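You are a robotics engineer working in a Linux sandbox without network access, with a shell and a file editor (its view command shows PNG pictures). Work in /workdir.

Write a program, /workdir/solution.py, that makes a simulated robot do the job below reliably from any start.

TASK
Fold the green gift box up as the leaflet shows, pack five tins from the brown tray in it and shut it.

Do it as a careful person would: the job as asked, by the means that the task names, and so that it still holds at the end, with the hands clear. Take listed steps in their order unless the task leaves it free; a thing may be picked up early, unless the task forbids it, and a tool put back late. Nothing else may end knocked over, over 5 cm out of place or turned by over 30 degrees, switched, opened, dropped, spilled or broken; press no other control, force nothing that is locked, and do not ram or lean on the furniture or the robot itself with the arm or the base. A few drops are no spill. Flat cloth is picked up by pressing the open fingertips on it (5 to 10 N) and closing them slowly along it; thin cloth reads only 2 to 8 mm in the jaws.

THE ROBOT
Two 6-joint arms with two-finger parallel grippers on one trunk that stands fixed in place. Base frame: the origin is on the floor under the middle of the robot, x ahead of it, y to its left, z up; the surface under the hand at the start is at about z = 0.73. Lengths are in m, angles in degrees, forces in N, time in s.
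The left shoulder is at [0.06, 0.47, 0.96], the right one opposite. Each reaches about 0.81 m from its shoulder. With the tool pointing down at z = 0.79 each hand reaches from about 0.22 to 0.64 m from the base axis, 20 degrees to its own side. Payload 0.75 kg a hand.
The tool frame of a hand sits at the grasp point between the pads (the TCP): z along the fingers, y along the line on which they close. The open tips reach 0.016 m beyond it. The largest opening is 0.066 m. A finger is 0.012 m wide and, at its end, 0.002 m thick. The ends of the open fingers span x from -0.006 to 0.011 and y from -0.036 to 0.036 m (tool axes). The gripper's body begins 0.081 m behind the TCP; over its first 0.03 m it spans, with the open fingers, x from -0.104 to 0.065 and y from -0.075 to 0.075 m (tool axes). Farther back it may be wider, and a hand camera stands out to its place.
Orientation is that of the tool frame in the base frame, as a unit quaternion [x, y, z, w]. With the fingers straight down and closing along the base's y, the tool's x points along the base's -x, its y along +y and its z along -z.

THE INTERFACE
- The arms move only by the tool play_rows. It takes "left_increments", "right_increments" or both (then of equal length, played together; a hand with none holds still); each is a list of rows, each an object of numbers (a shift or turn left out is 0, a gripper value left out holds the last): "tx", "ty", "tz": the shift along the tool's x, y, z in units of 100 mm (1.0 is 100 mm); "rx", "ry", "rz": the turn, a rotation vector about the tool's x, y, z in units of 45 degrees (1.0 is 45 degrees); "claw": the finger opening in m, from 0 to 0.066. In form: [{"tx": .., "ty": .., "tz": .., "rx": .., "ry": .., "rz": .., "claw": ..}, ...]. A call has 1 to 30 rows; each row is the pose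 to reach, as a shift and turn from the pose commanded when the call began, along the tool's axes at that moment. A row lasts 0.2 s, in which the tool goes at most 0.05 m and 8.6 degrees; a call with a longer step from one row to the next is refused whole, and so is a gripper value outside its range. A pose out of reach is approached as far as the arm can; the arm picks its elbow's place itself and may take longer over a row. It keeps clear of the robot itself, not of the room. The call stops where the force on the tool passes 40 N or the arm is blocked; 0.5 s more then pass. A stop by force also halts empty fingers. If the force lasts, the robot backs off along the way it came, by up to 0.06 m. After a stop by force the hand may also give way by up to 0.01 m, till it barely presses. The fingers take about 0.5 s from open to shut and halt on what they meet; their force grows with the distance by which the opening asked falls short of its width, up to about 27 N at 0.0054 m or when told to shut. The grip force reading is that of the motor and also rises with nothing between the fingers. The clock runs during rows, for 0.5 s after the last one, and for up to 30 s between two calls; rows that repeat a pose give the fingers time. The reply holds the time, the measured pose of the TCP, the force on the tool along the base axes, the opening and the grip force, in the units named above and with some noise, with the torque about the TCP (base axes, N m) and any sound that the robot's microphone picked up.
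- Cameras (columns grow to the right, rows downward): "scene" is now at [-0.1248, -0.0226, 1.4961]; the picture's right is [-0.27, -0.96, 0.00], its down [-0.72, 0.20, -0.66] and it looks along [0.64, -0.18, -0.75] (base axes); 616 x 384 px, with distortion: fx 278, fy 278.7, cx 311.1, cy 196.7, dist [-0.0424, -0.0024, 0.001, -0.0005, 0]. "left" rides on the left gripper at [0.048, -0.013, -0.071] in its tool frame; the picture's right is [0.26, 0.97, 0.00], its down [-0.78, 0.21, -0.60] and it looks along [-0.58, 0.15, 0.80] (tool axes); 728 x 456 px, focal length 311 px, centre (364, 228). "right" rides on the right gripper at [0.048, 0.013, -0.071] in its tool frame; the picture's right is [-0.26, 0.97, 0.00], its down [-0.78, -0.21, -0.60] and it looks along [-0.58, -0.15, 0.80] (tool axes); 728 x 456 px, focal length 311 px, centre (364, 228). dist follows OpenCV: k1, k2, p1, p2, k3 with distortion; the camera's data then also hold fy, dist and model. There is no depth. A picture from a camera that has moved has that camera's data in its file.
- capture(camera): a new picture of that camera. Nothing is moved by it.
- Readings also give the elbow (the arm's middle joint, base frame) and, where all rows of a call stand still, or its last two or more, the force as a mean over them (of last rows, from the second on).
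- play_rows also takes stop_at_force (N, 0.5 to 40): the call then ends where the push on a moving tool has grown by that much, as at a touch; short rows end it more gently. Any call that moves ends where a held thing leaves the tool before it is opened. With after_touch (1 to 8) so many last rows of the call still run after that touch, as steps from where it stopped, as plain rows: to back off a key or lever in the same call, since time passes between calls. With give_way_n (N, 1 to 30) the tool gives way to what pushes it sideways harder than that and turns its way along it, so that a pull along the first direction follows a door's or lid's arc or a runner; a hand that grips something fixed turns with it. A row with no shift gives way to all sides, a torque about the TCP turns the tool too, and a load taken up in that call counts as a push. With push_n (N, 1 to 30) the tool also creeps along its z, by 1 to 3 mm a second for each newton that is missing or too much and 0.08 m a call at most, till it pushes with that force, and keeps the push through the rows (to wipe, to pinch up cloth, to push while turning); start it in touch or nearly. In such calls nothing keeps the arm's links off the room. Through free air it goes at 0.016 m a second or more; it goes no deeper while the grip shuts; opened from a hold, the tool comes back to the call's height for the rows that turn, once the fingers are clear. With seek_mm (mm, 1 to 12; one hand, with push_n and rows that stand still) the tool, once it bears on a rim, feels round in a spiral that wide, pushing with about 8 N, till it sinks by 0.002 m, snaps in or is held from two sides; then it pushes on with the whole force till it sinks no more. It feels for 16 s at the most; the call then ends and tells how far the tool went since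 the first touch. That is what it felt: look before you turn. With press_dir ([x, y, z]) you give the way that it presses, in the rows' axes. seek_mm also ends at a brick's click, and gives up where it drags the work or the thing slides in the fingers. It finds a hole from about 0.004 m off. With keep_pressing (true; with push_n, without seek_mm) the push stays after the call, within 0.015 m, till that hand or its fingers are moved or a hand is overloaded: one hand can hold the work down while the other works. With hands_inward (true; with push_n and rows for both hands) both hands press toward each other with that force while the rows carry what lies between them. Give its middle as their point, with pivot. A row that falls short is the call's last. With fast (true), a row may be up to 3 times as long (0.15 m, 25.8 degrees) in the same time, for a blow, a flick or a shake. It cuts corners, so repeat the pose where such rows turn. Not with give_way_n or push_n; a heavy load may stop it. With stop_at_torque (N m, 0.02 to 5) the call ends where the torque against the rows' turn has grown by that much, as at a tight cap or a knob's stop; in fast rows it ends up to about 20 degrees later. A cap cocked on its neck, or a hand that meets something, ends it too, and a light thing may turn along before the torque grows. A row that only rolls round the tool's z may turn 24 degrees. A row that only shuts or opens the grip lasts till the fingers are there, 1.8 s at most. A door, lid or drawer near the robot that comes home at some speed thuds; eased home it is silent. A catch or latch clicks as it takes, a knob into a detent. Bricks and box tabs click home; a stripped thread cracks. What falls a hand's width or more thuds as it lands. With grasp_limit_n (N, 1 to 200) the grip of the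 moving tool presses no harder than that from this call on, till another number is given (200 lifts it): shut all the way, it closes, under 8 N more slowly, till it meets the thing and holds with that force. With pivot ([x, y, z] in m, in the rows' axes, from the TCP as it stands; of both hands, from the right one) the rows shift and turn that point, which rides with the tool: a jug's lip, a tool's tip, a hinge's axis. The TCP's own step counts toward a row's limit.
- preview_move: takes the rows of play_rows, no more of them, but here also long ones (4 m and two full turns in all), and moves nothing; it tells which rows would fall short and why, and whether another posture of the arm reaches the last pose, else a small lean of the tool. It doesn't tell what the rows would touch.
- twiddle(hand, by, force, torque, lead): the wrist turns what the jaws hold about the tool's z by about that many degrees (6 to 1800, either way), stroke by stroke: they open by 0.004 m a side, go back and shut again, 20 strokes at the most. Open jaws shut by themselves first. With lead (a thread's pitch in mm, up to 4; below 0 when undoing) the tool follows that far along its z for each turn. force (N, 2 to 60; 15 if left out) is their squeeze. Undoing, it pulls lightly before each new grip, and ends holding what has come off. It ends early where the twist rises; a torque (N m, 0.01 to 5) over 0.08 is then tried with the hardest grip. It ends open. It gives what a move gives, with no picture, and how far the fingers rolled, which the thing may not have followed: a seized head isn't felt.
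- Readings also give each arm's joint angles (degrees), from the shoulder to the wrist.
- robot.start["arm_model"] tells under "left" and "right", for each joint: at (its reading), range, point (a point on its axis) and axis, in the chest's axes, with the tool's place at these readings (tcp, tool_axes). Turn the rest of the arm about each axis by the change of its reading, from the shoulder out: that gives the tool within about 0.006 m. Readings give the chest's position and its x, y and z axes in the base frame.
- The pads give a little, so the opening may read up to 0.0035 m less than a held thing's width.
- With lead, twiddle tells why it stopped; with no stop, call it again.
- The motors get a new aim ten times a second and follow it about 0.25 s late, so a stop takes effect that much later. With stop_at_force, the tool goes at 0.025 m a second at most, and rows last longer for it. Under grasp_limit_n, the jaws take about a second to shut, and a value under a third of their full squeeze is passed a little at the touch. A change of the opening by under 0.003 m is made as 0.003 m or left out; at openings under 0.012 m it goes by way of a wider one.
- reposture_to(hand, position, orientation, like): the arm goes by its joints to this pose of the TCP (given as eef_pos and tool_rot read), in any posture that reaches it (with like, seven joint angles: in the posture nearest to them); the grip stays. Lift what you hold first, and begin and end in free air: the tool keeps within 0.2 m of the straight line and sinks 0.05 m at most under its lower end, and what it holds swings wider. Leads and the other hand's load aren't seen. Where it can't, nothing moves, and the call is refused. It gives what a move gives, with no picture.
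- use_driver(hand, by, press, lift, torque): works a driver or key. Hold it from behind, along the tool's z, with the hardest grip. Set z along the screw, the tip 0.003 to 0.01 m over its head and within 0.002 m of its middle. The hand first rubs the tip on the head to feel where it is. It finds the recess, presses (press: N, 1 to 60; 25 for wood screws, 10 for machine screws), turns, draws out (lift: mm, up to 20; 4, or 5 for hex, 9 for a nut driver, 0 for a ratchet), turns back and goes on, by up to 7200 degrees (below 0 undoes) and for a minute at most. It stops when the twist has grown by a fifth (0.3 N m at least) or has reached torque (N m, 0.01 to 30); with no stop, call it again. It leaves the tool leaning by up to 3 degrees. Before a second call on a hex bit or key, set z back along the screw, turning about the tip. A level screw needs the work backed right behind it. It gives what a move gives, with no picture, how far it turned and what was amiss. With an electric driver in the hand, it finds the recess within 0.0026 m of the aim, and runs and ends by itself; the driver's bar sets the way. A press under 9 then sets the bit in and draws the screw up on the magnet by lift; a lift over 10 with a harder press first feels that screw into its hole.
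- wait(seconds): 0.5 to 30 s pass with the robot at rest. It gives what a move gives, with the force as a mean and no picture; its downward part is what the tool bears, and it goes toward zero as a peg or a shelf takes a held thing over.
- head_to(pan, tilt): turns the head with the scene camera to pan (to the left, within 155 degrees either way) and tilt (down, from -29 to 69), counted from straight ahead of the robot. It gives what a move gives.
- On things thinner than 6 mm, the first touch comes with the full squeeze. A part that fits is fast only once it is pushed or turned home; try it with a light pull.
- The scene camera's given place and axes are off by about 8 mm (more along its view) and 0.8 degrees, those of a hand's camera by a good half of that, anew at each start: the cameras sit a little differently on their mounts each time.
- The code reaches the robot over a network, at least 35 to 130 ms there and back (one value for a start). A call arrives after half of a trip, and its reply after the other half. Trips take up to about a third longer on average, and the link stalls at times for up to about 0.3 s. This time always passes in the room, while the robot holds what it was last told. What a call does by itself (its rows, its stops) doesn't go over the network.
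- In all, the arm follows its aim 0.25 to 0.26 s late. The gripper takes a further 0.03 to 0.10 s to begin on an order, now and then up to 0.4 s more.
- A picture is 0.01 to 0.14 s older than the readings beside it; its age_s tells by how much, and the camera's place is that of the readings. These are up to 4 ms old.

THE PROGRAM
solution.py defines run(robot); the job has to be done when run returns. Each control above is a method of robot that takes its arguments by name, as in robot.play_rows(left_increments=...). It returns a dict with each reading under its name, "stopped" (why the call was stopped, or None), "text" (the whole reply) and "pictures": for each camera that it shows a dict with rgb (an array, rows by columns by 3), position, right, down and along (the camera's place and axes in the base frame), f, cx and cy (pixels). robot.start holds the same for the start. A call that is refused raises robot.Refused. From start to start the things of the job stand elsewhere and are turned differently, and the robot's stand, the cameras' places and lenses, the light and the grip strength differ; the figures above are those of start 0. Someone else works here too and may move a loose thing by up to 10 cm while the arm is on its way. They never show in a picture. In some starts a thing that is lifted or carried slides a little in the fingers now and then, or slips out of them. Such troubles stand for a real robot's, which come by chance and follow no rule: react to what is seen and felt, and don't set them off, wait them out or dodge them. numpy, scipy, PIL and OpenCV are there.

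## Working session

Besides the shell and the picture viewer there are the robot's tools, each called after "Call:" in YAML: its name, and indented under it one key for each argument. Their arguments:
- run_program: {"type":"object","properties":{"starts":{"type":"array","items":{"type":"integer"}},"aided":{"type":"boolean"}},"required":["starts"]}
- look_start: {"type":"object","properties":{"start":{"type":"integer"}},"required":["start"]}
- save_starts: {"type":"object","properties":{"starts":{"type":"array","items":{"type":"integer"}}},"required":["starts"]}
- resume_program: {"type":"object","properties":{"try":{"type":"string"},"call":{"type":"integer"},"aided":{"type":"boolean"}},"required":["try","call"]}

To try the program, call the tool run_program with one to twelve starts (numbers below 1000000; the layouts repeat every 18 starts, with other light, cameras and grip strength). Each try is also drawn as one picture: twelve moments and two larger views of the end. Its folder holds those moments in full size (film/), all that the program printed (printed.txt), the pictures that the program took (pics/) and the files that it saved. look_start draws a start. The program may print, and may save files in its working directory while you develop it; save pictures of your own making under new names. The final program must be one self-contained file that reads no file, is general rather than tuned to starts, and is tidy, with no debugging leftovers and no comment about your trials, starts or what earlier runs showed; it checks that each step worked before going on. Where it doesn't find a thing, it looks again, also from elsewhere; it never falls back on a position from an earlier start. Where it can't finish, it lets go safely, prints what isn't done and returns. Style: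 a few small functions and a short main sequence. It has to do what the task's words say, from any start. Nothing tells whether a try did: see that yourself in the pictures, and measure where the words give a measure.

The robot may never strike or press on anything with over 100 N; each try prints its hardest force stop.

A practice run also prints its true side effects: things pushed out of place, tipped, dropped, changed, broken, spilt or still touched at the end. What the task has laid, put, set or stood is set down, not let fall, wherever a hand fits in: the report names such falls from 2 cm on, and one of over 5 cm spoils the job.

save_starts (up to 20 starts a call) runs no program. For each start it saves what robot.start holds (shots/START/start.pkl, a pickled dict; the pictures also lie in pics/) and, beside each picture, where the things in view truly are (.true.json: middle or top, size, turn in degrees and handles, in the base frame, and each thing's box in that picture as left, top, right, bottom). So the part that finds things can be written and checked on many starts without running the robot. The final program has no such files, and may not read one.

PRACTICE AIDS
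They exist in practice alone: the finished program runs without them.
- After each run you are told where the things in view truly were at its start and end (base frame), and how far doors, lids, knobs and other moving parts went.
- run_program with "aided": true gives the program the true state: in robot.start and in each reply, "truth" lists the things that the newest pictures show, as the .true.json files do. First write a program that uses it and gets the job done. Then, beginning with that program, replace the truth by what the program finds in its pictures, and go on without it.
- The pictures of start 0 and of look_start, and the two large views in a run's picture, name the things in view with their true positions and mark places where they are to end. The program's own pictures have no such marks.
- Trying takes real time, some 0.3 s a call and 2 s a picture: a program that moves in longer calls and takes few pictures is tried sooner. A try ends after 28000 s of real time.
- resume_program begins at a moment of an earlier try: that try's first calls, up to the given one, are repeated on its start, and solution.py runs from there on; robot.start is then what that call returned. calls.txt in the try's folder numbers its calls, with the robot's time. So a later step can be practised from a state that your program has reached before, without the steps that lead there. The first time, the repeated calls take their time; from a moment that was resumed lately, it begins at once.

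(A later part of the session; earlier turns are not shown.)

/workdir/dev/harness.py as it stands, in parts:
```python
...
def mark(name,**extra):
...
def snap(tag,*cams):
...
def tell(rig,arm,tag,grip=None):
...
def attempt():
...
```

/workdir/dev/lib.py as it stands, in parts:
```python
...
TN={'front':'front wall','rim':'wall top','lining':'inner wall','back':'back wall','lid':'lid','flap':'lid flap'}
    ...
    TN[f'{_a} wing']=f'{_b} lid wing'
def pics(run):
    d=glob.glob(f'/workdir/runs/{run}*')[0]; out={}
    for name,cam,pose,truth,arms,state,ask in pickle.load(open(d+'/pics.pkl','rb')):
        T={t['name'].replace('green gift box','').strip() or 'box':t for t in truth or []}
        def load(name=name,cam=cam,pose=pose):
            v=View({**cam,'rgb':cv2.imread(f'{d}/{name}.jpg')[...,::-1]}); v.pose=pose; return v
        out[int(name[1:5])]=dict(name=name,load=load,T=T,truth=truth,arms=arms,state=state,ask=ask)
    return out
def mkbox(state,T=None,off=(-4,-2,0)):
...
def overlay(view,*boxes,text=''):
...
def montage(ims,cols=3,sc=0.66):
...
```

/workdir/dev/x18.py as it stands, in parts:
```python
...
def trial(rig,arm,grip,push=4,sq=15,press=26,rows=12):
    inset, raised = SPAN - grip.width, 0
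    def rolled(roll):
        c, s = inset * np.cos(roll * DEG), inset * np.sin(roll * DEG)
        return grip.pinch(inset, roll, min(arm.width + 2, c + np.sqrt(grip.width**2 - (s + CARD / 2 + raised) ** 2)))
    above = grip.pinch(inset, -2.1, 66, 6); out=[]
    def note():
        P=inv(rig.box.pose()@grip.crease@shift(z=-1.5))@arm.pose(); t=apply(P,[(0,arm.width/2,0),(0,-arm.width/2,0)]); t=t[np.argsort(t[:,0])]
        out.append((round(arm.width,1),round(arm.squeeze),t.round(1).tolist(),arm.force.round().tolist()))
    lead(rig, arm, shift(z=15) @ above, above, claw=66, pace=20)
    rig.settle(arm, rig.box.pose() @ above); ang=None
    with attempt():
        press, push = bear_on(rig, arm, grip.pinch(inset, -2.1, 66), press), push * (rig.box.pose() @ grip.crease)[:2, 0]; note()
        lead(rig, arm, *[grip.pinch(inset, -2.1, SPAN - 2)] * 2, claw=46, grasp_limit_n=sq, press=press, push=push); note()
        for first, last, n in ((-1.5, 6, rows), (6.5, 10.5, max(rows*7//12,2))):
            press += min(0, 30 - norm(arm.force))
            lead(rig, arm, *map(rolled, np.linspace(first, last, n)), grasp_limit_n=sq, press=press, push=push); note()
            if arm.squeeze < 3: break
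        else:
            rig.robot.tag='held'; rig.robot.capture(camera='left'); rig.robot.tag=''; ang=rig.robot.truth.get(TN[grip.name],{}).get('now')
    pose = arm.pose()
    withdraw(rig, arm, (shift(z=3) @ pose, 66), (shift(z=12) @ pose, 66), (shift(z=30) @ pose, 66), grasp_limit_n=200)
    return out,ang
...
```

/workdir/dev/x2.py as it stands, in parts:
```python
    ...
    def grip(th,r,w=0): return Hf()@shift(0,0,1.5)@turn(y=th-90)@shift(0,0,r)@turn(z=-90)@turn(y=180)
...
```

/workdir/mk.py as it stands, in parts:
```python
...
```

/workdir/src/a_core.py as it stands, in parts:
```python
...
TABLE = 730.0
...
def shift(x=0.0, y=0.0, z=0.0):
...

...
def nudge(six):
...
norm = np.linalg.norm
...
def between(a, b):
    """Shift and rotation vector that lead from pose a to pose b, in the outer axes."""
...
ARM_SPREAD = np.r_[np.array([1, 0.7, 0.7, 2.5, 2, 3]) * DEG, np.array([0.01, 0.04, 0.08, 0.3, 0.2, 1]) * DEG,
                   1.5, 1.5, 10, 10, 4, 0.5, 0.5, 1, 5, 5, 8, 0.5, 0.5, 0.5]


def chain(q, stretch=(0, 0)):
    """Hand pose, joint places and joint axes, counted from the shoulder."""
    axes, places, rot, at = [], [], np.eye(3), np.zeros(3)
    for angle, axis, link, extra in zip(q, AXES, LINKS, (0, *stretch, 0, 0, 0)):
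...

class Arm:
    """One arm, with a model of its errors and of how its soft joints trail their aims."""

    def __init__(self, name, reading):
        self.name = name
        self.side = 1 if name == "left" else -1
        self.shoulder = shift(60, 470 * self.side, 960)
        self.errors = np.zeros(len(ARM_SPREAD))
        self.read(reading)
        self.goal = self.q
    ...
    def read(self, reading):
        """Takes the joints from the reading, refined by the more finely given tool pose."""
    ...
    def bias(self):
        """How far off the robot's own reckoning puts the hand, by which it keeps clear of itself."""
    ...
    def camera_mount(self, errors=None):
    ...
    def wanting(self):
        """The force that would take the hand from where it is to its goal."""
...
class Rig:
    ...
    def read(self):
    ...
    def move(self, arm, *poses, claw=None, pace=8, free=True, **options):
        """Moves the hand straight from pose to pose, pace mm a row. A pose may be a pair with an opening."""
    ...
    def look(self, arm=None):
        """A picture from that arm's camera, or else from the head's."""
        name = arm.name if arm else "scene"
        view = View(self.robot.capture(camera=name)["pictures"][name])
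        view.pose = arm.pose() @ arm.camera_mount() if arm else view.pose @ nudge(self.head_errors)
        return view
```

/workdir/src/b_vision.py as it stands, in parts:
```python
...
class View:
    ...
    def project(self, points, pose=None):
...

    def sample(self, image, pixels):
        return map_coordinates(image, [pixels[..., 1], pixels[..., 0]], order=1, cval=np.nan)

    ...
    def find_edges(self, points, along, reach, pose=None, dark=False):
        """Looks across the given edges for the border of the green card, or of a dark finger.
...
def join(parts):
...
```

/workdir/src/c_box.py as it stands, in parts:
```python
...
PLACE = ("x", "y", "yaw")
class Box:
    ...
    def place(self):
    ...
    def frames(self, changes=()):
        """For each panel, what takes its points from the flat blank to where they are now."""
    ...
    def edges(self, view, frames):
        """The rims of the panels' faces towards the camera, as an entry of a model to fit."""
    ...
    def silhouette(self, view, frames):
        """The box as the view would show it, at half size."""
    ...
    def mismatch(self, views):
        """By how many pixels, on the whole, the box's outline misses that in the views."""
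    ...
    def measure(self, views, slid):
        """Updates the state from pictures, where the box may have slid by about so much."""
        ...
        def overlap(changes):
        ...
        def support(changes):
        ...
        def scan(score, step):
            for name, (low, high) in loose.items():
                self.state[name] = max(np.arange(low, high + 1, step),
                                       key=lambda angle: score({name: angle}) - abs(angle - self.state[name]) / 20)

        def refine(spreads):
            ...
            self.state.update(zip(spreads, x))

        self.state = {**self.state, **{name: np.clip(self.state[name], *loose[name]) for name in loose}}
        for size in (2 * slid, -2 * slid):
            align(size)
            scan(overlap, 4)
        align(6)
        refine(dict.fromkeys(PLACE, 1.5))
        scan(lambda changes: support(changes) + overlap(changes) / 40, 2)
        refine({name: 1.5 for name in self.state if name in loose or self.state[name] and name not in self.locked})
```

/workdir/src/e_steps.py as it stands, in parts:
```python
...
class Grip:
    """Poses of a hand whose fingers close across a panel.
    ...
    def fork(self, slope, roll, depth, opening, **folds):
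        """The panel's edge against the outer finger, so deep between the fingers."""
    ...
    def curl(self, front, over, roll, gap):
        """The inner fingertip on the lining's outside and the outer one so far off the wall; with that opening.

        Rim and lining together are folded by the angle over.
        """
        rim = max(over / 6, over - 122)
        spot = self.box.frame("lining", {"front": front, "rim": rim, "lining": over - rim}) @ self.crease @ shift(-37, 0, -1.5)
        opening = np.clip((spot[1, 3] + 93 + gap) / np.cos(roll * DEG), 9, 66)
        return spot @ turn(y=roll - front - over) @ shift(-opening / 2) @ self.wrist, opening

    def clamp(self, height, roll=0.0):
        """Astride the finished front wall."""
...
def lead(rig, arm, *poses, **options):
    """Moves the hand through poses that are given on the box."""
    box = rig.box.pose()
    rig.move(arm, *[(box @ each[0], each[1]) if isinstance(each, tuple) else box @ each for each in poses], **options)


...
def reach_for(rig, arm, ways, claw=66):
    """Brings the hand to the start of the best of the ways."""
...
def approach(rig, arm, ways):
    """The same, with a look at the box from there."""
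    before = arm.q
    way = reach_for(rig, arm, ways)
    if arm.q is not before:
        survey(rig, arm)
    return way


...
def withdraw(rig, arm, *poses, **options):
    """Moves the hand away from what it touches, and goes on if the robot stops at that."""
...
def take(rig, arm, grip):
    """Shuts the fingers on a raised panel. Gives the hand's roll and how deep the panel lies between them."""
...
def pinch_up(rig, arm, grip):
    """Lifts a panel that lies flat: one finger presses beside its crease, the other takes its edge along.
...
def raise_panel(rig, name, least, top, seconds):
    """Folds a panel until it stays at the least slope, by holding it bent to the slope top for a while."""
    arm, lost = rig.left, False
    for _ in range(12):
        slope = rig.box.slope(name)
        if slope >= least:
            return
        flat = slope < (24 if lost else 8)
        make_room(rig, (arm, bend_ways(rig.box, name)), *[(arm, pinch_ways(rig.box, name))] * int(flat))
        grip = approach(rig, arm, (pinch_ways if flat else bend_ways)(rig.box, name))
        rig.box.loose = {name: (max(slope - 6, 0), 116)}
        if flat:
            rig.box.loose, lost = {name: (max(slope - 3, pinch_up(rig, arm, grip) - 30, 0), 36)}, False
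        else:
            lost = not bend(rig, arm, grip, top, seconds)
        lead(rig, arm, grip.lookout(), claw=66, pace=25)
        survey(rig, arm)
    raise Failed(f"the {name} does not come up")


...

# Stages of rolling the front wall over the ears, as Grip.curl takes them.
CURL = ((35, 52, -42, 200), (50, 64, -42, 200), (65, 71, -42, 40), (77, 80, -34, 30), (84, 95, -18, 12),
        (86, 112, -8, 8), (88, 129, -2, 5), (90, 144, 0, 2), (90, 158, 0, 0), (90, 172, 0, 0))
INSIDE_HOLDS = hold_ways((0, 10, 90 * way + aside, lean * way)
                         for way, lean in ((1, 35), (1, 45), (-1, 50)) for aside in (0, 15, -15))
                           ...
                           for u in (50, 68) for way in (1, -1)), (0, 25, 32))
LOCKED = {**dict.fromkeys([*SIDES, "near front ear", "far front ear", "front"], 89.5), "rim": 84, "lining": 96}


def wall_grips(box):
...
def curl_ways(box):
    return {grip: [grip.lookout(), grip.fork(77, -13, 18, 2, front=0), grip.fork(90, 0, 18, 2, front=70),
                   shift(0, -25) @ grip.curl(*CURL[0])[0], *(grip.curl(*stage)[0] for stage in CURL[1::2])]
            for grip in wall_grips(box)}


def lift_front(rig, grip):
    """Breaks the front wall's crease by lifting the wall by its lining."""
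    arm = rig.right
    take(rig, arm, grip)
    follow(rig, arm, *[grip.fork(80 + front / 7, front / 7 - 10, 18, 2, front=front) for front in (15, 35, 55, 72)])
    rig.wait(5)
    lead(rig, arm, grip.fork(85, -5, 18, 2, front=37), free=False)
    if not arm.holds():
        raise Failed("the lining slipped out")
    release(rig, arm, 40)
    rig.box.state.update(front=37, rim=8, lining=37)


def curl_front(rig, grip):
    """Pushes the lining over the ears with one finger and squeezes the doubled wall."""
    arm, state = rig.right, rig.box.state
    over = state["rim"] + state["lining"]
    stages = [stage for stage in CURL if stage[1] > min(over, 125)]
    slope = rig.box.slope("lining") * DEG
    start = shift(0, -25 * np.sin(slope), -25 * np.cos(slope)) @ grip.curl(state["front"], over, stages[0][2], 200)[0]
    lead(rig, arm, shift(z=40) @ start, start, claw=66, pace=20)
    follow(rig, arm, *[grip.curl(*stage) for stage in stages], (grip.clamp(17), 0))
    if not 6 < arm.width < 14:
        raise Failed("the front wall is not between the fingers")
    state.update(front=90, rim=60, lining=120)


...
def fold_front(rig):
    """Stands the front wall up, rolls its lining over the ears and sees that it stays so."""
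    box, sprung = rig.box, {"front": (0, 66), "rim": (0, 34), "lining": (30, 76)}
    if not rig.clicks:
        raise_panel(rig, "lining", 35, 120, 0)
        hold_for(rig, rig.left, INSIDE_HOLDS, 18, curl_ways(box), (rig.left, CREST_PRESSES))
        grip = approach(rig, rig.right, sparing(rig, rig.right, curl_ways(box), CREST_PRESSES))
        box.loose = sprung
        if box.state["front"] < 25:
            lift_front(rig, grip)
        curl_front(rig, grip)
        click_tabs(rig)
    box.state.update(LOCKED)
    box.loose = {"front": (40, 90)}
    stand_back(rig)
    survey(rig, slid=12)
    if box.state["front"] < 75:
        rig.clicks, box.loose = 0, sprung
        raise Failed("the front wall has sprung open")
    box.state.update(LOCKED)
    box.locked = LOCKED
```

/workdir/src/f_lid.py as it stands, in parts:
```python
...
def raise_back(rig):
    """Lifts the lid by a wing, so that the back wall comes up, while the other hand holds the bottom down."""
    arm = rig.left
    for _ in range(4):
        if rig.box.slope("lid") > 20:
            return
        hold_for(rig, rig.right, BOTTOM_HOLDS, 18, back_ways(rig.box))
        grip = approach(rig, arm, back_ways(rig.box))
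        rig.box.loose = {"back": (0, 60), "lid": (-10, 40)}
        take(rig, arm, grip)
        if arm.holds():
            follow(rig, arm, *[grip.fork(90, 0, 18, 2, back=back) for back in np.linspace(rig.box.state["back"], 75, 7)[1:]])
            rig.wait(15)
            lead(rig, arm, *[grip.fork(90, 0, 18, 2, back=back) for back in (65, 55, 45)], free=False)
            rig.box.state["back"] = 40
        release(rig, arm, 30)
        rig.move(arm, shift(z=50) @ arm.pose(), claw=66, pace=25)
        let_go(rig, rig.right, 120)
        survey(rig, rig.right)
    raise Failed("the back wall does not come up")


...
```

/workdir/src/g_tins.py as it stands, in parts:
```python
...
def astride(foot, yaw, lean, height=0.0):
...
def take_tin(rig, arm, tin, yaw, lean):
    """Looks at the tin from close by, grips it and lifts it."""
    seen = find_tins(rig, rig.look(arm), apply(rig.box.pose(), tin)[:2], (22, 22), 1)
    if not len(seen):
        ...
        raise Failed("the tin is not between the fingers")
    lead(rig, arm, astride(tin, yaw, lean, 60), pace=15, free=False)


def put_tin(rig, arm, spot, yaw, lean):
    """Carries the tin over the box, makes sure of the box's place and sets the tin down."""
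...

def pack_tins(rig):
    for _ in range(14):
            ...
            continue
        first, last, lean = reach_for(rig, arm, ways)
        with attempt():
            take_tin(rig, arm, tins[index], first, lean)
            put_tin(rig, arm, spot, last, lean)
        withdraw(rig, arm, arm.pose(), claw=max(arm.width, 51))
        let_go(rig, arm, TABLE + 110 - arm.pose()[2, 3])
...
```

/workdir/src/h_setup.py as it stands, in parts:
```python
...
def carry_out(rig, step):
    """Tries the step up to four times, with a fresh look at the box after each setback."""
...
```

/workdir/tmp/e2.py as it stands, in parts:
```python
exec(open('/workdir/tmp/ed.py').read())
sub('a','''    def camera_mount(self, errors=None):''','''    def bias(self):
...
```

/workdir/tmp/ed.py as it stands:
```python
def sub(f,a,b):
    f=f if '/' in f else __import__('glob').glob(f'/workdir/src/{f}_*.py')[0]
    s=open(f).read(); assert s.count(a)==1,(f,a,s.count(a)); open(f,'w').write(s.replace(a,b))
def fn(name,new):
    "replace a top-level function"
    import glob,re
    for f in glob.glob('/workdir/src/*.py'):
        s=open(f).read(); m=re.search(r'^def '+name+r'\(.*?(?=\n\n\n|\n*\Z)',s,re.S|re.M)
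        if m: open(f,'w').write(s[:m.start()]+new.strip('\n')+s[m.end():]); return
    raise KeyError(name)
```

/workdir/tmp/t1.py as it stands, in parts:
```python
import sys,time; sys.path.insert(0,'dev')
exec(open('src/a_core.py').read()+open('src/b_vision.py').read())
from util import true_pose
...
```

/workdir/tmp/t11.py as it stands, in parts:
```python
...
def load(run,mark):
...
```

```bash
cd /workdir && mkdir -p old/src7 && cp src/*.py old/src7/ && python3 - <<'E'
exec(open('tmp/ed.py').read())
fn('follow','''
def follow(rig, arm, poses, presses=None):
    """The same against a load, pressing down so hard and making up step by step for what the soft joints yield."""
    extra = np.zeros(3)
    for pose, press in zip(poses, presses or [0] * len(poses)):
        for _ in range(3):
            with suppress(Slipped):
                lead(rig, arm, pose, free=False, push=extra[:2], press=press - extra[2])
                tell(rig, arm, 'f' + str(extra.round()))
                if norm(arm.force) < 31:
                    extra = np.clip(extra + arm.wanting(), [-10, -10, press - 17], 10)
                if norm(between(arm.pose(), arm.pose(arm.goal))[:3]) < 5:
                    break
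        tell(rig, arm, 'curl')
''')
sub('e','''    follow(rig, arm, *[grip.fork(80 + front / 7''','''    follow(rig, arm, [grip.fork(80 + front / 7''')
sub('f','''follow(rig, arm, *[grip.fork(90''','''follow(rig, arm, [grip.fork(90''')
sub('e','''# Stages of rolling the front wall over the ears, as Grip.curl takes them.
CURL = ((35, 52, -42, 200), (50, 64, -42, 200), (65, 71, -42, 40), (77, 80, -34, 30), (84, 95, -18, 12),
        (86, 112, -8, 8), (88, 129, -2, 5), (90, 144, 0, 2), (90, 158, 0, 0), (90, 172, 0, 0))
''','''# Stages of rolling the front wall over the ears, as Grip.curl takes them, with the downward force that they need.
CURL = {(35, 52, -42, 200): 0, (50, 64, -42, 200): 0, (65, 71, -42, 40): 2, (77, 80, -34, 30): 5,
        (84, 95, -18, 22): 9, (86, 112, -8, 18): 11, (87, 120, -5, 8): 11, (88, 131, -2, 5): 11,
        (90, 144, 0, 3): 8, (90, 158, 0, 1): 5, (90, 172, 0, 0): 3}
''')
sub('e','''*(grip.curl(*CURL[0])''' if 0 else '''shift(0, -25) @ grip.curl(*CURL[0])[0], *(grip.curl(*stage)[0] for stage in CURL[1::2])]''','''shift(0, -25) @ grip.curl(*min(CURL))[0], *(grip.curl(*stage)[0] for stage in list(CURL)[1::2])]''')
sub('e','rim = max(over / 6, over - 122)','rim = max(over / 14, over - 123)')
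sub('e','shift(-37, 0, -1.5)','shift(-36, 0, -1.5)')
sub('e','''    follow(rig, arm, *[grip.curl(*stage) for stage in stages], (grip.clamp(17), 0))
''','''    rig.box.loose = SPRUNG
    follow(rig, arm, [grip.curl(*stage) for stage in stages] + [(grip.clamp(17), 0)], [*map(CURL.get, stages), 2])
''')
sub('e','''    state.update(front=90, rim=60, lining=120)
''','')
sub('e','''"rim": 84, "lining": 96}
''','''"rim": 84, "lining": 96}
SPRUNG = {"front": (44, 60), "lining": (40, 110)}
''')
sub('e','''    box, sprung = rig.box, {"front": (0, 66), "rim": (0, 34), "lining": (30, 76)}
''','''    box = rig.box
''')
sub('e','''        box.loose = sprung
        if box''','''        if box''')
sub('e','''        rig.clicks, box.loose = 0, sprung
''','''        rig.clicks, box.loose, box.state["rim"] = 0, SPRUNG, 15
''')
sub('e','''    arm = rig.right
    take(rig, arm, grip)
    follow(''','''    arm, rig.box.loose = rig.right, {"front": (0, 44), "lining": (25, 65)}
    take(rig, arm, grip)
    follow(''')
sub('e','''        with attempt():
            withdraw(rig, arm, shift(z=3) @ arm.pose(), (shift(z=6) @ arm.pose(), 66), grasp_limit_n=200)
''','''        opening = 66 if arm.squeeze > 3 or arm.width > 25 else arm.claw
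        with attempt():
            withdraw(rig, arm, shift(z=3) @ arm.pose(), (shift(z=6) @ arm.pose(), opening), grasp_limit_n=200)
''')
sub('c','''            for name, (low, high) in loose.items():
                self.state[name] = max(np.arange(low, high + 1, step),
                                       key=lambda angle: score({name: angle}) - abs(angle - self.state[name]) / 20)
''','''            now = [self.state[name] for name in loose]
            choices = product(*(np.arange(low, high + 1, step * len(loose)) for low, high in loose.values()))
            best = max(choices, key=lambda angles: score(dict(zip(loose, angles))) - norm(np.subtract(angles, now)) / 20)
            self.state.update(zip(loose, best))
''')
sub('c','''self.state[name] and name not in self.locked})
''','''self.state[name] and name not in self.locked})
        self.state.update({name: np.clip(self.state[name], *loose[name]) for name in loose})
''')
sub('e','''            rig.box.loose, lost = {name: (max(slope - 3, pinch_up(rig, arm, grip) - 30, 0), 36)}, False
''','''            lost, roll = False, pinch_up(rig, arm, grip)
            rig.box.loose = {name: (max(slope - 6, roll - 30, 0), max(slope + 2, 0.9 * roll))}
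''')
E
cat tmp/t11.py; cat dev/x18.py | head -40; ls runs | tail -30
```

```text
exec(open('/workdir/dev/lib.py').read())
def load(run,mark):
    st=pickle.load(open(glob.glob(f'/workdir/runs/{run}')[0]+f'/state_{mark}.pkl','rb'))
    rig=object.__new__(Rig); rig.arms=[object.__new__(Arm),object.__new__(Arm)]; rig.left,rig.right=rig.arms
    for a,d in zip(rig.arms,st['arms']): a.__dict__.update(d)
    for k,v in st['rig'].items():
        if isinstance(v,tuple) and len(v)==3 and isinstance(v[0],str):
            o=object.__new__(globals()[v[1]]); o.__dict__.update(v[2]); v=o
        setattr(rig,k,v)
    return rig
if __name__=='__main__':
  for s in (0,13,3):
    rig=load(f'055_start{s}','ears')
    for a in rig.arms:
        q=a.solve(hand(350,100*a.side,TABLE+20,0)); print(a.name,apply(a.nominal(q),(0,0,-120))-apply(a.pose(q),(0,0,-120)))
    for place in ((316,52,7),(380,150,0))[:2 if s==0 else 0]:
        rig.box.state.update(zip(PLACE,place)); print(place)
        for g,w in curl_ways(rig.box).items():
            room,first=leeway(rig,rig.right,rig.box.pose()@np.array([w]))
            q=rig.right.solve(rig.box.pose()@g.clamp(17))
            if q is None: continue
            rig.right.q=q; rig.right.width=9
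            r=leeway(rig,rig.left,rig.box.pose()@np.array(list(CREST_PRESSES.values())),alone=False)[0].max(0).reshape(3,4,2,2)
            print(room.max().round(),'by lean 22,12,30,36: u50',r[:,:,0].max((0,2)).round(),'u68',r[:,:,1].max((0,2)).round(),'by aside',r[:,0,1].round().tolist())
VAR={'base':{}, 'p0':dict(push=0), 'p0s10':dict(push=0,sq=10), 's10':dict(sq=10), 'p0s20':dict(push=0,sq=20), 'fast':dict(rows=3), 'slow':dict(rows=30),'p8s10':dict(push=8,sq=10)}
def trial(rig,arm,grip,push=4,sq=15,press=26,rows=12):
    inset, raised = SPAN - grip.width, 0
    def rolled(roll):
        c, s = inset * np.cos(roll * DEG), inset * np.sin(roll * DEG)
        return grip.pinch(inset, roll, min(arm.width + 2, c + np.sqrt(grip.width**2 - (s + CARD / 2 + raised) ** 2)))
    above = grip.pinch(inset, -2.1, 66, 6); out=[]
    def note():
        P=inv(rig.box.pose()@grip.crease@shift(z=-1.5))@arm.pose(); t=apply(P,[(0,arm.width/2,0),(0,-arm.width/2,0)]); t=t[np.argsort(t[:,0])]
        out.append((round(arm.width,1),round(arm.squeeze),t.round(1).tolist(),arm.force.round().tolist()))
    lead(rig, arm, shift(z=15) @ above, above, claw=66, pace=20)
    rig.settle(arm, rig.box.pose() @ above); ang=None
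    with attempt():
        press, push = bear_on(rig, arm, grip.pinch(inset, -2.1, 66), press), push * (rig.box.pose() @ grip.crease)[:2, 0]; note()
        lead(rig, arm, *[grip.pinch(inset, -2.1, SPAN - 2)] * 2, claw=46, grasp_limit_n=sq, press=press, push=push); note()
        for first, last, n in ((-1.5, 6, rows), (6.5, 10.5, max(rows*7//12,2))):
            press += min(0, 30 - norm(arm.force))
            lead(rig, arm, *map(rolled, np.linspace(first, last, n)), grasp_limit_n=sq, press=press, push=push); note()
            if arm.squeeze < 3: break
        else:
            rig.robot.tag='held'; rig.robot.capture(camera='left'); rig.robot.tag=''; ang=rig.robot.truth.get(TN[grip.name],{}).get('now')
    pose = arm.pose()
    withdraw(rig, arm, (shift(z=3) @ pose, 66), (shift(z=12) @ pose, 66), (shift(z=30) @ pose, 66), grasp_limit_n=200)
    return out,ang
def experiment(rig):
    if not rig.box:
        get_ready(rig); mark('ready',next=1)
    G['budget']=500
    arm=rig.left; rng=np.random.default_rng(int(rig.box.place()[0]*7))
    for name in ["far side","near side"]:
        rig.box.state[name]=0
        for v in rng.permutation(list(VAR)):
            try:
                if room_for(rig,arm,pinch_ways(rig.box,name))<0 or rig.box.place()[0]<290 or rig.room.gap(rig.box.points()).min()<2: make_room(rig,(arm,pinch_ways(rig.box,name)))
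                grip=approach(rig,arm,pinch_ways(rig.box,name)); b=rig.robot.both.get(TN[name],{}).get('now'); p=rig.box.pose()
                out,ang=trial(rig,arm,grip,**VAR[v])
                lead(rig, arm, grip.lookout(), claw=66, pace=25); survey(rig,arm)
                print('TRIAL',repr((name,str(v),b,ang,out,between(p,rig.box.pose())[[0,1,5]].round(1).tolist(),round(grip.crease[1,3]),round(float(np.degrees(np.arcsin(grip.wrist[1,2])))))).replace('np.float64',''))
            except Failed as e:
                print('Setback',e); stand_back(rig); look_over(rig)
051_start15
052_start15
053_start15
054_start10
054_start12
054_start3
055_start0
055_start10
055_start12
055_start13
055_start3
055_start5
056_start1
056_start2
056_start4
056_start5
056_start7
056_start9
057_start10
057_start13
057_start3
057_start5
057_start7
057_start9
058_start10
058_start12
058_start13
058_start3
058_start5
058_start7
```

```bash
cd /workdir && grep -n "SPRUNG\|def follow" src/*.py && cat > tmp/t13.py <<'E'
import sys,time
exec(open('/workdir/dev/lib.py').read())
P=pics('057_start7'); st=dict(P[498]['state']); st.update(front=37,rim=8,lining=37)
for ns,slid in (((498,),20),((500,501),12),((553,),20),((555,556),12),((565,566),6),((600,),20),((602,603),12),((622,623),6)):
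    b=mkbox(st); b.loose=SPRUNG; V=[P[n]['load']() for n in ns]; T={}
    for n in ns: T.update(P[n]['T'])
    b.state.update({k:P[ns[0]]['state'][k] for k in PLACE})
    t=time.time(); b.measure(V,slid); st=b.state
    print(ns,b.place()-[T['box']['centre'][0]*1000-14.5,T['box']['centre'][1]*1000-8.5,T['box']['yaw']],round(b.mismatch(V),1),' '.join(f"{k}={b.state[k]:.0f}/{T.get(TN[k],{}).get('now',np.nan):.0f}" for k in('front','rim','lining')),round(time.time()-t,1))
E
python3 tmp/t13.py
```

```text
src/e_steps.py:88:def follow(rig, arm, poses, presses=None):
src/e_steps.py:422:SPRUNG = {"front": (44, 60), "lining": (40, 110)}
src/e_steps.py:457:    rig.box.loose = SPRUNG
src/e_steps.py:505:        rig.clicks, box.loose, box.state["rim"] = 0, SPRUNG, 15
(498,) [ 1.8 -0.4 -0.1] 0.6 front=44/nan rim=8/nan lining=40/nan 1.1
(500, 501) [-0.2 -0.8  0.3] 1.2 front=44/51 rim=11/1 lining=42/53 2.0
(553,) [ 3.7 -0.3  0.1] 1.0 front=50/nan rim=13/nan lining=42/nan 1.1
(555, 556) [0.8 0.5 0.4] 0.9 front=49/52 rim=12/13 lining=90/74 2.0
(565, 566) [ 5.5 -3.1  0.4] 4.2 front=51/52 rim=15/13 lining=43/74 1.8
(600,) [5.3 0.1 0.8] 0.7 front=50/nan rim=17/nan lining=42/nan 1.0
(602, 603) [1.5 1.1 0.2] 1.3 front=45/52 rim=20/6 lining=43/74 1.8
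(622, 623) [3.7 0.9 0.6] 4.4 front=44/51 rim=25/6 lining=43/74 1.8
```

```bash
cd /workdir && cat > tmp/t14.py <<'E'
exec(open('/workdir/dev/lib.py').read())
P=pics('057_start7'); ims=[]
for n in (500,501,555,565,566,622):
    T={**P[n-1]['T'],**P[n]['T']} if n-1 in P else P[n]['T']
    b=mkbox(P[n]['state'],T,(-14.5,-8.5,0)); v=P[n]['load']()
    ims.append(overlay(v,b,text=f'{n} {b.mismatch([v]):.1f}'))
montage(ims,3,0.9)
E
python3 tmp/t14.py
```

```text
(no output)
```

View /workdir/tmp/a.jpg

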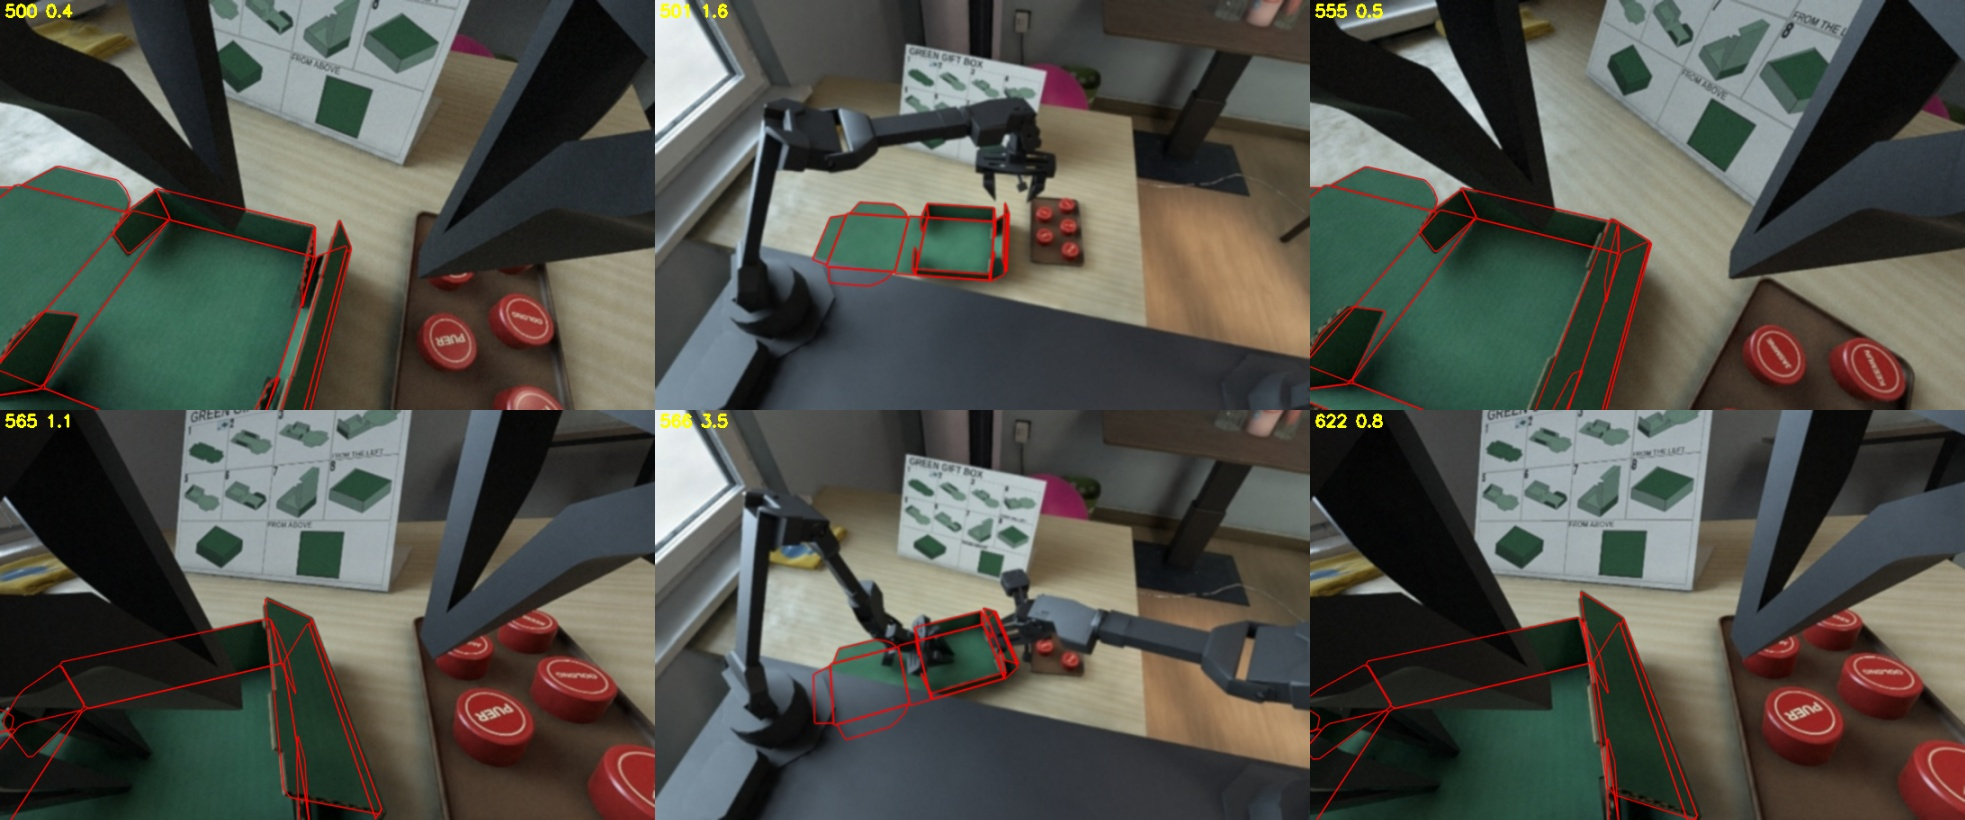

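```bash
cd /workdir && cat > tmp/t14.py <<'E'
exec(open('/workdir/dev/lib.py').read())
P=pics('057_start7'); ims=[]
for n in (500,501,555,565,566,622):
    T={**P[n-1]['T'],**P[n]['T']} if n-1 in P else P[n]['T']
    b=mkbox(P[n]['state'],T,(-14.5,-8.5,0)); v=P[n]['load']()
    L=np.arange(40,111,8)
    o=np.array([np.vdot(b.silhouette(v,b.frames({'lining':l})).astype(np.float32),v.card)*((v.pose[2,3]-TABLE)/200)**2 for l in L])
    s=[]
    for l in L:
        _,_,p,a,_=b.edges(v,b.frames({'lining':l})); s.append(int(v.find_edges(p,a(),1.5)[0].sum()))
    print(n,round(b.state['lining']),(o-o.max()).round(),s)
    ims.append(cv2.resize(cv2.cvtColor((v.vote*127+128).astype(np.uint8),cv2.COLOR_GRAY2BGR)[::(-1 if v.vote.shape[1]>700 else 1),::(-1 if v.vote.shape[1]>700 else 1)],(728,456)))
montage(ims,3,0.7)
E
python3 tmp/t14.py
```

```text
500 53 [ -96.    0.  -17. -160. -262. -252. -216. -184. -170.] [163, 169, 184, 169, 163, 141, 140, 183, 183]
501 53 [ -13.    0.  -42. -123. -220. -261. -247. -178. -164.] [437, 358, 353, 352, 349, 348, 342, 361, 356]
555 74 [-255. -171. -118.  -85.  -37.    0.  -13.  -38.  -48.] [125, 125, 127, 128, 162, 182, 159, 198, 197]
565 74 [-316. -277. -177.  -67.    0.  -18.  -65.  -98. -120.] [17, 17, 18, 21, 71, 52, 20, 50, 49]
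566 74 [-134.  -98. -112.  -74.  -54.  -40.    0.    0.   -8.] [228, 153, 149, 159, 156, 145, 135, 163, 169]
622 74 [-309. -306. -254. -130.    0.  -32.  -72.  -99. -104.] [149, 75, 76, 81, 113, 41, 20, 54, 53]
```

View /workdir/tmp/a.jpg

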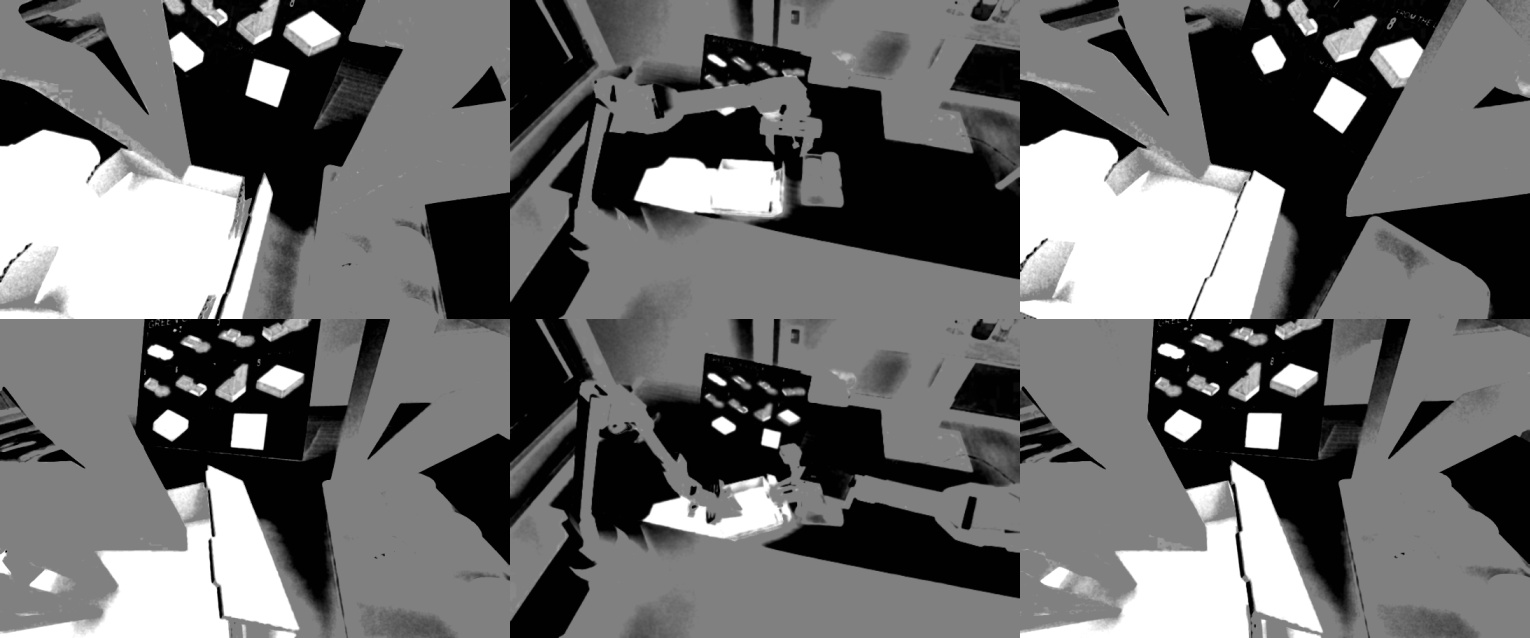

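```bash
cd /workdir && cat > tmp/t14.py <<'E'
exec(open('/workdir/dev/lib.py').read())
ims=[]
for run in ('057_start7','055_start0','057_start13'):
    P=pics(run); n=[k for k in P if 'scene' in P[k]['name']][3]; v=P[n]['load']()
    for y in (-200,0,200):
        xs=np.arange(140,220); s=v.sample(v.rgb[...,0],v.project(np.c_[xs,xs*0+y,xs*0+845])); print(run,y,xs[np.gradient(s).argmax()],end='; ')
    print()
E
python3 tmp/t14.py
```

```text
057_start7 -200 159; 057_start7 0 160; 057_start7 200 160; 
055_start0 -200 168; 055_start0 0 168; 055_start0 200 167; 
057_start13 -200 188; 057_start13 0 189; 057_start13 200 190; 
```

```bash
cd /workdir && python3 - <<'E'
exec(open('tmp/ed.py').read())
sub('b','''    def sample(self, image, pixels):
''','''    def hide(self, outline):
        """Leaves out what lies within the outline."""
        for image in (self.rgb, self.green, self.vote):
            cv2.fillPoly(image, [self.project(outline).round().astype(np.int32)], 0)
        self.card = self.vote[::2, ::2].copy()

    def sample(self, image, pixels):
''')
sub('a','''        view.pose = arm.pose() @ arm.camera_mount() if arm else view.pose @ nudge(self.head_errors)
        return view
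''','''        view.pose = arm.pose() @ arm.camera_mount() if arm else view.pose @ nudge(self.head_errors)
        if not arm:
            view.hide(PLATE - self.left.bias())
        return view
''')
sub('a','''class Arm:
''','''# Outline of the plate that carries the arms; it hides a strip of the table from the head.
PLATE = np.vstack([np.linspace((179, -450, 845), (179, 700, 845), 12), (110, 700, 845), (110, -450, 845)])


class Arm:
''')
s=open('src/a_core.py').read().replace('''0.5, 0.5, 0.5]


def chain''','''0.5, 0.5, 0.5]
# Outline of the plate that carries the arms; it hides a strip of the table from the head.
PLATE = np.vstack([np.linspace((179, -450, 845), (179, 700, 845), 12), (110, 700, 845), (110, -450, 845)])


def chain''').replace('''# Outline of the plate that carries the arms; it hides a strip of the table from the head.
PLATE = np.vstack([np.linspace((179, -450, 845), (179, 700, 845), 12), (110, 700, 845), (110, -450, 845)])


class Arm''','class Arm'); open('src/a_core.py','w').write(s)
sub('c','''        scan(lambda changes: support(changes) + overlap(changes) / 40, 2)
''','''        scan(overlap if len(loose) > 1 else lambda changes: support(changes) + overlap(changes) / 40, 2)
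''')
sub('dev/lib.py',"v.pose=pose; return v","v.pose=pose\n            if 'scene' in name: v.hide(PLATE-BIAS)\n            return v")
sub('dev/lib.py',"def pics(run):","BIAS=np.zeros(3)\ndef pics(run):")
E
sed -i "s/^P=pics/BIAS=np.array([14,8,0]); P=pics/" tmp/t13.py; python3 tmp/t13.py; python3 - <<'E'
exec(open('/workdir/tmp/t11.py').read().split("if __name__")[0])
for r in ('057_start7','055_start0','057_start13'):
    rig=load(r,'ready'); print(r,[a.bias() for a in rig.arms])
E
```

```text
(498,) [ 1.6 -0.7  0.1] 0.6 front=51/nan rim=8/nan lining=40/nan 0.4
(500, 501) [-1.3 -0.8  0.2] 0.3 front=50/51 rim=9/1 lining=48/53 0.5
(553,) [ 3.1 -1.2 -0.1] 0.7 front=54/nan rim=8/nan lining=96/nan 0.3
(555, 556) [-0.4  0.3  0.1] 0.3 front=51/52 rim=7/13 lining=87/74 0.5
(565, 566) [ 1.3 -0.2 -0. ] 0.5 front=52/52 rim=6/13 lining=83/74 0.5
(600,) [1.7 0.7 0.1] 0.7 front=60/nan rim=9/nan lining=54/nan 0.4
(602, 603) [-0.6  0.   0.1] 0.3 front=54/52 rim=9/6 lining=68/74 0.6
(622, 623) [1.  0.  0.2] 0.5 front=51/51 rim=10/6 lining=73/74 0.5
057_start7 [array([14.2,  4.6, -0.7]), array([20.2,  4.7,  1.2])]
055_start0 [array([14.7, -3.7,  0.1]), array([ 7.2, -5.2, -0.4])]
057_start13 [array([1.8, 3. , 0.3]), array([7.4, 2.7, 1.2])]
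```

```bash
cd /workdir && python3 - <<'E'
exec(open('tmp/ed.py').read())
sub('a','np.linspace((179, -450, 845), (179, 700, 845), 12)','np.linspace((193, -450, 845), (193, 700, 845), 12)')
sub('g','''"""Looks at the tin from close by, grips it and lifts it."""''','''"""Looks at the tin from close by and grips it."""''')
sub('g','''    lead(rig, arm, astride(tin, yaw, lean, 60), pace=15, free=False)
''','')
sub('g','''def pack_tins(rig):''','''def move_tin(rig, arm, tin, spot, first, last, lean):
    """Takes a tin to its spot in the box; one that cannot be set down there goes back to where it stood."""
    take_tin(rig, arm, tin, first, lean)
    taken = arm.pose(arm.goal)
    try:
        rig.move(arm, shift(z=60) @ taken, pace=15, free=False)
        put_tin(rig, arm, spot, last, lean)
    except Failed:
        if arm.width > 20 and arm.squeeze > 3:
            rise = shift(z=taken[2, 3] + 63 - arm.pose()[2, 3])
            withdraw(rig, arm, rise @ arm.pose(), shift(z=63) @ taken, shift(z=10) @ taken, taken)
        raise


def pack_tins(rig):''')
sub('g','''        first, last, lean = reach_for(rig, arm, ways)
        with attempt():
            take_tin(rig, arm, tins[index], first, lean)
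            put_tin(rig, arm, spot, last, lean)
''','''        way = reach_for(rig, arm, ways)
        with attempt():
            move_tin(rig, arm, tins[index], spot, *way)
''')
E
cat > dev/x19.py <<'E'
def experiment(rig):
    carry_out(rig,get_ready); mark('ready',next=1)
    print(carry_out(rig,pack_tins)); mark('tins')
    snap('end')
E
python3 mk.py x19
```

```text
(no output)
```

Call:
run_program:
  starts: [1,2,3,4,5,6,8,9,11,14,16,17]
  aided: true

```text
start 1: the program ran to its end; ended at 316 s after 210 calls; force stops 0; side effects: none; picture: runs/059_start1/film.png
truly, at the start (base frame, m): green gift box middle [0.382, 0.29, 0.731], turned -17.0 degrees; tin middle [0.446, -0.112, 0.749], turned -122.0 degrees; green gift box inside top [0.383, 0.292, 0.733], turned -17.0 degrees; tin middle [0.383, -0.146, 0.749], turned -147.0 degrees; tin middle [0.508, -0.149, 0.749], turned -72.0 degrees; tin middle [0.385, -0.074, 0.749], turned -172.0 degrees; tin middle [0.444, -0.183, 0.749], turned -97.0 degrees; green gift box wall top middle [0.34, 0.151, 0.731], turned to -0.0 degrees (shut 90.0, open 0.0); green gift box inner wall middle [0.332, 0.125, 0.731], turned to 0.0 degrees (shut 90.0, open 0.0); green gift box front wall middle [0.348, 0.179, 0.731], turned to -0.0 degrees (shut 90.0, open 0.0); green gift box left front ear middle [0.241, 0.21, 0.731], turned to -0.0 degrees (shut 90.0, open 0.0); green gift box right front ear middle [0.455, 0.146, 0.731], turned to -0.0 degrees (shut 90.0, open 0.0); green gift box left side middle [0.275, 0.323, 0.731], turned to 0.0 degrees (shut 90.0, open 0.0); green gift box right side middle [0.489, 0.258, 0.731], turned to 0.0 degrees (shut 90.0, open 0.0); brown tray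 middle [0.43, -0.138, 0.737], turned -122.0 degrees; green gift box back wall middle [0.416, 0.402, 0.731], turned to -0.0 degrees (shut 90.0, open 0.0)
truly, at the end (base frame, m): green gift box middle [0.324, 0.17, 0.731], turned -16.0 degrees; tin middle [0.372, 0.206, 0.745], turned -109.0 degrees; green gift box inside top [0.325, 0.171, 0.733], turned -16.0 degrees; tin middle [0.308, 0.221, 0.745], turned -46.0 degrees; tin middle [0.325, 0.17, 0.745], turned -144.0 degrees; tin middle [0.342, 0.123, 0.745], turned -86.0 degrees; tin middle [0.282, 0.14, 0.745], turned -96.0 degrees; green gift box lid flap middle [0.416, 0.492, 0.731], turned to 0.0 degrees (shut 90.0, open 0.0); green gift box left lid wing middle [0.29, 0.42, 0.732], turned to 0.0 degrees (shut 90.0, open 0.0); green gift box lid middle [0.387, 0.389, 0.732], turned to -0.0 degrees (shut 90.0, open 0.0); green gift box right lid wing middle [0.485, 0.364, 0.732], turned to 0.0 degrees (shut 90.0, open 0.0); green gift box left back ear middle [0.249, 0.312, 0.732], turned to 0.0 degrees (shut 90.0, open 0.0); green gift box back wall middle [0.356, 0.282, 0.731], turned to 0.0 degrees (shut 90.0, open 0.0)
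truly, parts that move: green gift box wall top turns from 90 (shut) to 0 (open) degrees: -0 at the start, -0 to -0 on the way, 0 at the end; green gift box inner wall turns from 90 (shut) to 0 (open) degrees: 0 at the start, 0 to 0 on the way, 0 at the end; green gift box front wall turns from 90 (shut) to 0 (open) degrees: -0 at the start, -0 to -0 on the way, 0 at the end; green gift box left front ear turns from 90 (shut) to 0 (open) degrees: -0 at the start, -0 to -0 on the way, 0 at the end; green gift box right front ear turns from 90 (shut) to 0 (open) degrees: -0 at the start, -0 to -0 on the way, 0 at the end; green gift box left side turns from 90 (shut) to 0 (open) degrees: 0 at the start, 0 to 0 on the way, 0 at the end; green gift box right side turns from 90 (shut) to 0 (open) degrees: 0 at the start, 0 to 0 on the way, 0 at the end; green gift box back wall turns from 90 (shut) to 0 (open) degrees: -0 at the start, -0 to -0 on the way, 0 at the end
                                                                                                                                                                                                                                                                                                                                                                                                                                                                                                                                                                                                                                                                                                                                                                                                                                                                                                                                                                                                                                                                                                                                                                                                                                                                                                                                                                                                                                                                             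                                                                                                                                                                                                                                                                                                                                                                                                                                                                                                                                                                                                                                                                                                                                                                                                                                                                                                                                                                                                                                                                                                                     .

start 2: the program ran to its end; ended at 226 s after 166 calls; force stops 4, the hardest at 61 N; side effects: none; picture: runs/059_start2/film.png
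truly, at the start (base frame, m): green gift box middle [0.305, 0.266, 0.731], turned 18.0 degrees; tin middle [0.3, -0.11, 0.749], turned 88.0 degrees; green gift box inside top [0.304, 0.267, 0.733], turned 18.0 degrees; tin middle [0.367, -0.215, 0.749], turned 13.0 degrees; tin middle [0.364, -0.143, 0.749], turned 38.0 degrees; tin middle [0.239, -0.148, 0.749], turned 113.0 degrees; tin middle [0.303, -0.181, 0.749], turned 63.0 degrees; green gift box wall top middle [0.35, 0.128, 0.731], turned to -0.0 degrees (shut 90.0, open 0.0); green gift box front wall middle [0.341, 0.155, 0.731], turned to -0.0 degrees (shut 90.0, open 0.0); green gift box inner wall middle [0.358, 0.101, 0.731], turned to 0.0 degrees (shut 90.0, open 0.0); green gift box left front ear middle [0.235, 0.119, 0.731], turned to -0.0 degrees (shut 90.0, open 0.0); green gift box right front ear middle [0.447, 0.188, 0.731], turned to -0.0 degrees (shut 90.0, open 0.0); brown tray middle [0.317, -0.154, 0.737], turned 63.0 degrees; green gift box left side middle [0.199, 0.231, 0.731], turned to 0.0 degrees (shut 90.0, open 0.0); green gift box right side middle [0.411, 0.3, 0.731], turned to 0.0 degrees (shut 90.0, open 0.0); green gift box back wall middle [0.269, 0.377, 0.731], turned to -0.0 degrees (shut 90.0, open 0.0)
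truly, at the end (base frame, m): green gift box middle [0.305, 0.265, 0.731], turned 18.0 degrees; tin middle [0.324, 0.311, 0.745], turned -3.0 degrees; green gift box inside top [0.305, 0.267, 0.733], turned 18.0 degrees; tin middle [0.367, -0.215, 0.749], turned 13.0 degrees; tin middle [0.364, -0.143, 0.749], turned 38.0 degrees; tin middle [0.239, -0.148, 0.749], turned 113.0 degrees; tin middle [0.303, -0.181, 0.749], turned 63.0 degrees; green gift box right lid wing middle [0.33, 0.517, 0.732], turned to 0.0 degrees (shut 90.0, open 0.0); green gift box lid middle [0.235, 0.482, 0.732], turned to -0.0 degrees (shut 90.0, open 0.0); green gift box lid flap middle [0.202, 0.584, 0.731], turned to 0.0 degrees (shut 90.0, open 0.0); green gift box right back ear middle [0.375, 0.41, 0.732], turned to 0.0 degrees (shut 90.0, open 0.0); green gift box back wall middle [0.269, 0.376, 0.732], turned to 0.0 degrees (shut 90.0, open 0.0); green gift box right side middle [0.411, 0.3, 0.732], turned to 0.0 degrees (shut 90.0, open 0.0); yellow t-shirt middle [0.533, 0.785, 0.741], its own corners (two of the hem, then the upper outer ends) [[0.643, 0.813, 0.743], [0.642, 0.737, 0.738], [0.563, 0.719, 0.739], [0.562, 0.848, 0.741]], the middle of its top edge [0.645, 0.79, 0.739], 28% lying open
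truly, parts that move: green gift box wall top turns from 90 (shut) to 0 (open) degrees: -0 at the start, -0 to -0 on the way, 0 at the end; green gift box front wall turns from 90 (shut) to 0 (open) degrees: -0 at the start, -0 to -0 on the way, 0 at the end; green gift box inner wall turns from 90 (shut) to 0 (open) degrees: 0 at the start, 0 to 0 on the way, 0 at the end; green gift box left front ear turns from 90 (shut) to 0 (open) degrees: -0 at the start, -0 to -0 on the way, -0 at the end; green gift box right front ear turns from 90 (shut) to 0 (open) degrees: -0 at the start, -0 to -0 on the way, -0 at the end; green gift box left side turns from 90 (shut) to 0 (open) degrees: 0 at the start, 0 to 0 on the way, 0 at the end; green gift box right side turns from 90 (shut) to 0 (open) degrees: 0 at the start, 0 to 0 on the way, 0 at the end; green gift box back wall turns from 90 (shut) to 0 (open) degrees: -0 at the start, -0 to -0 on the way, 0 at the end
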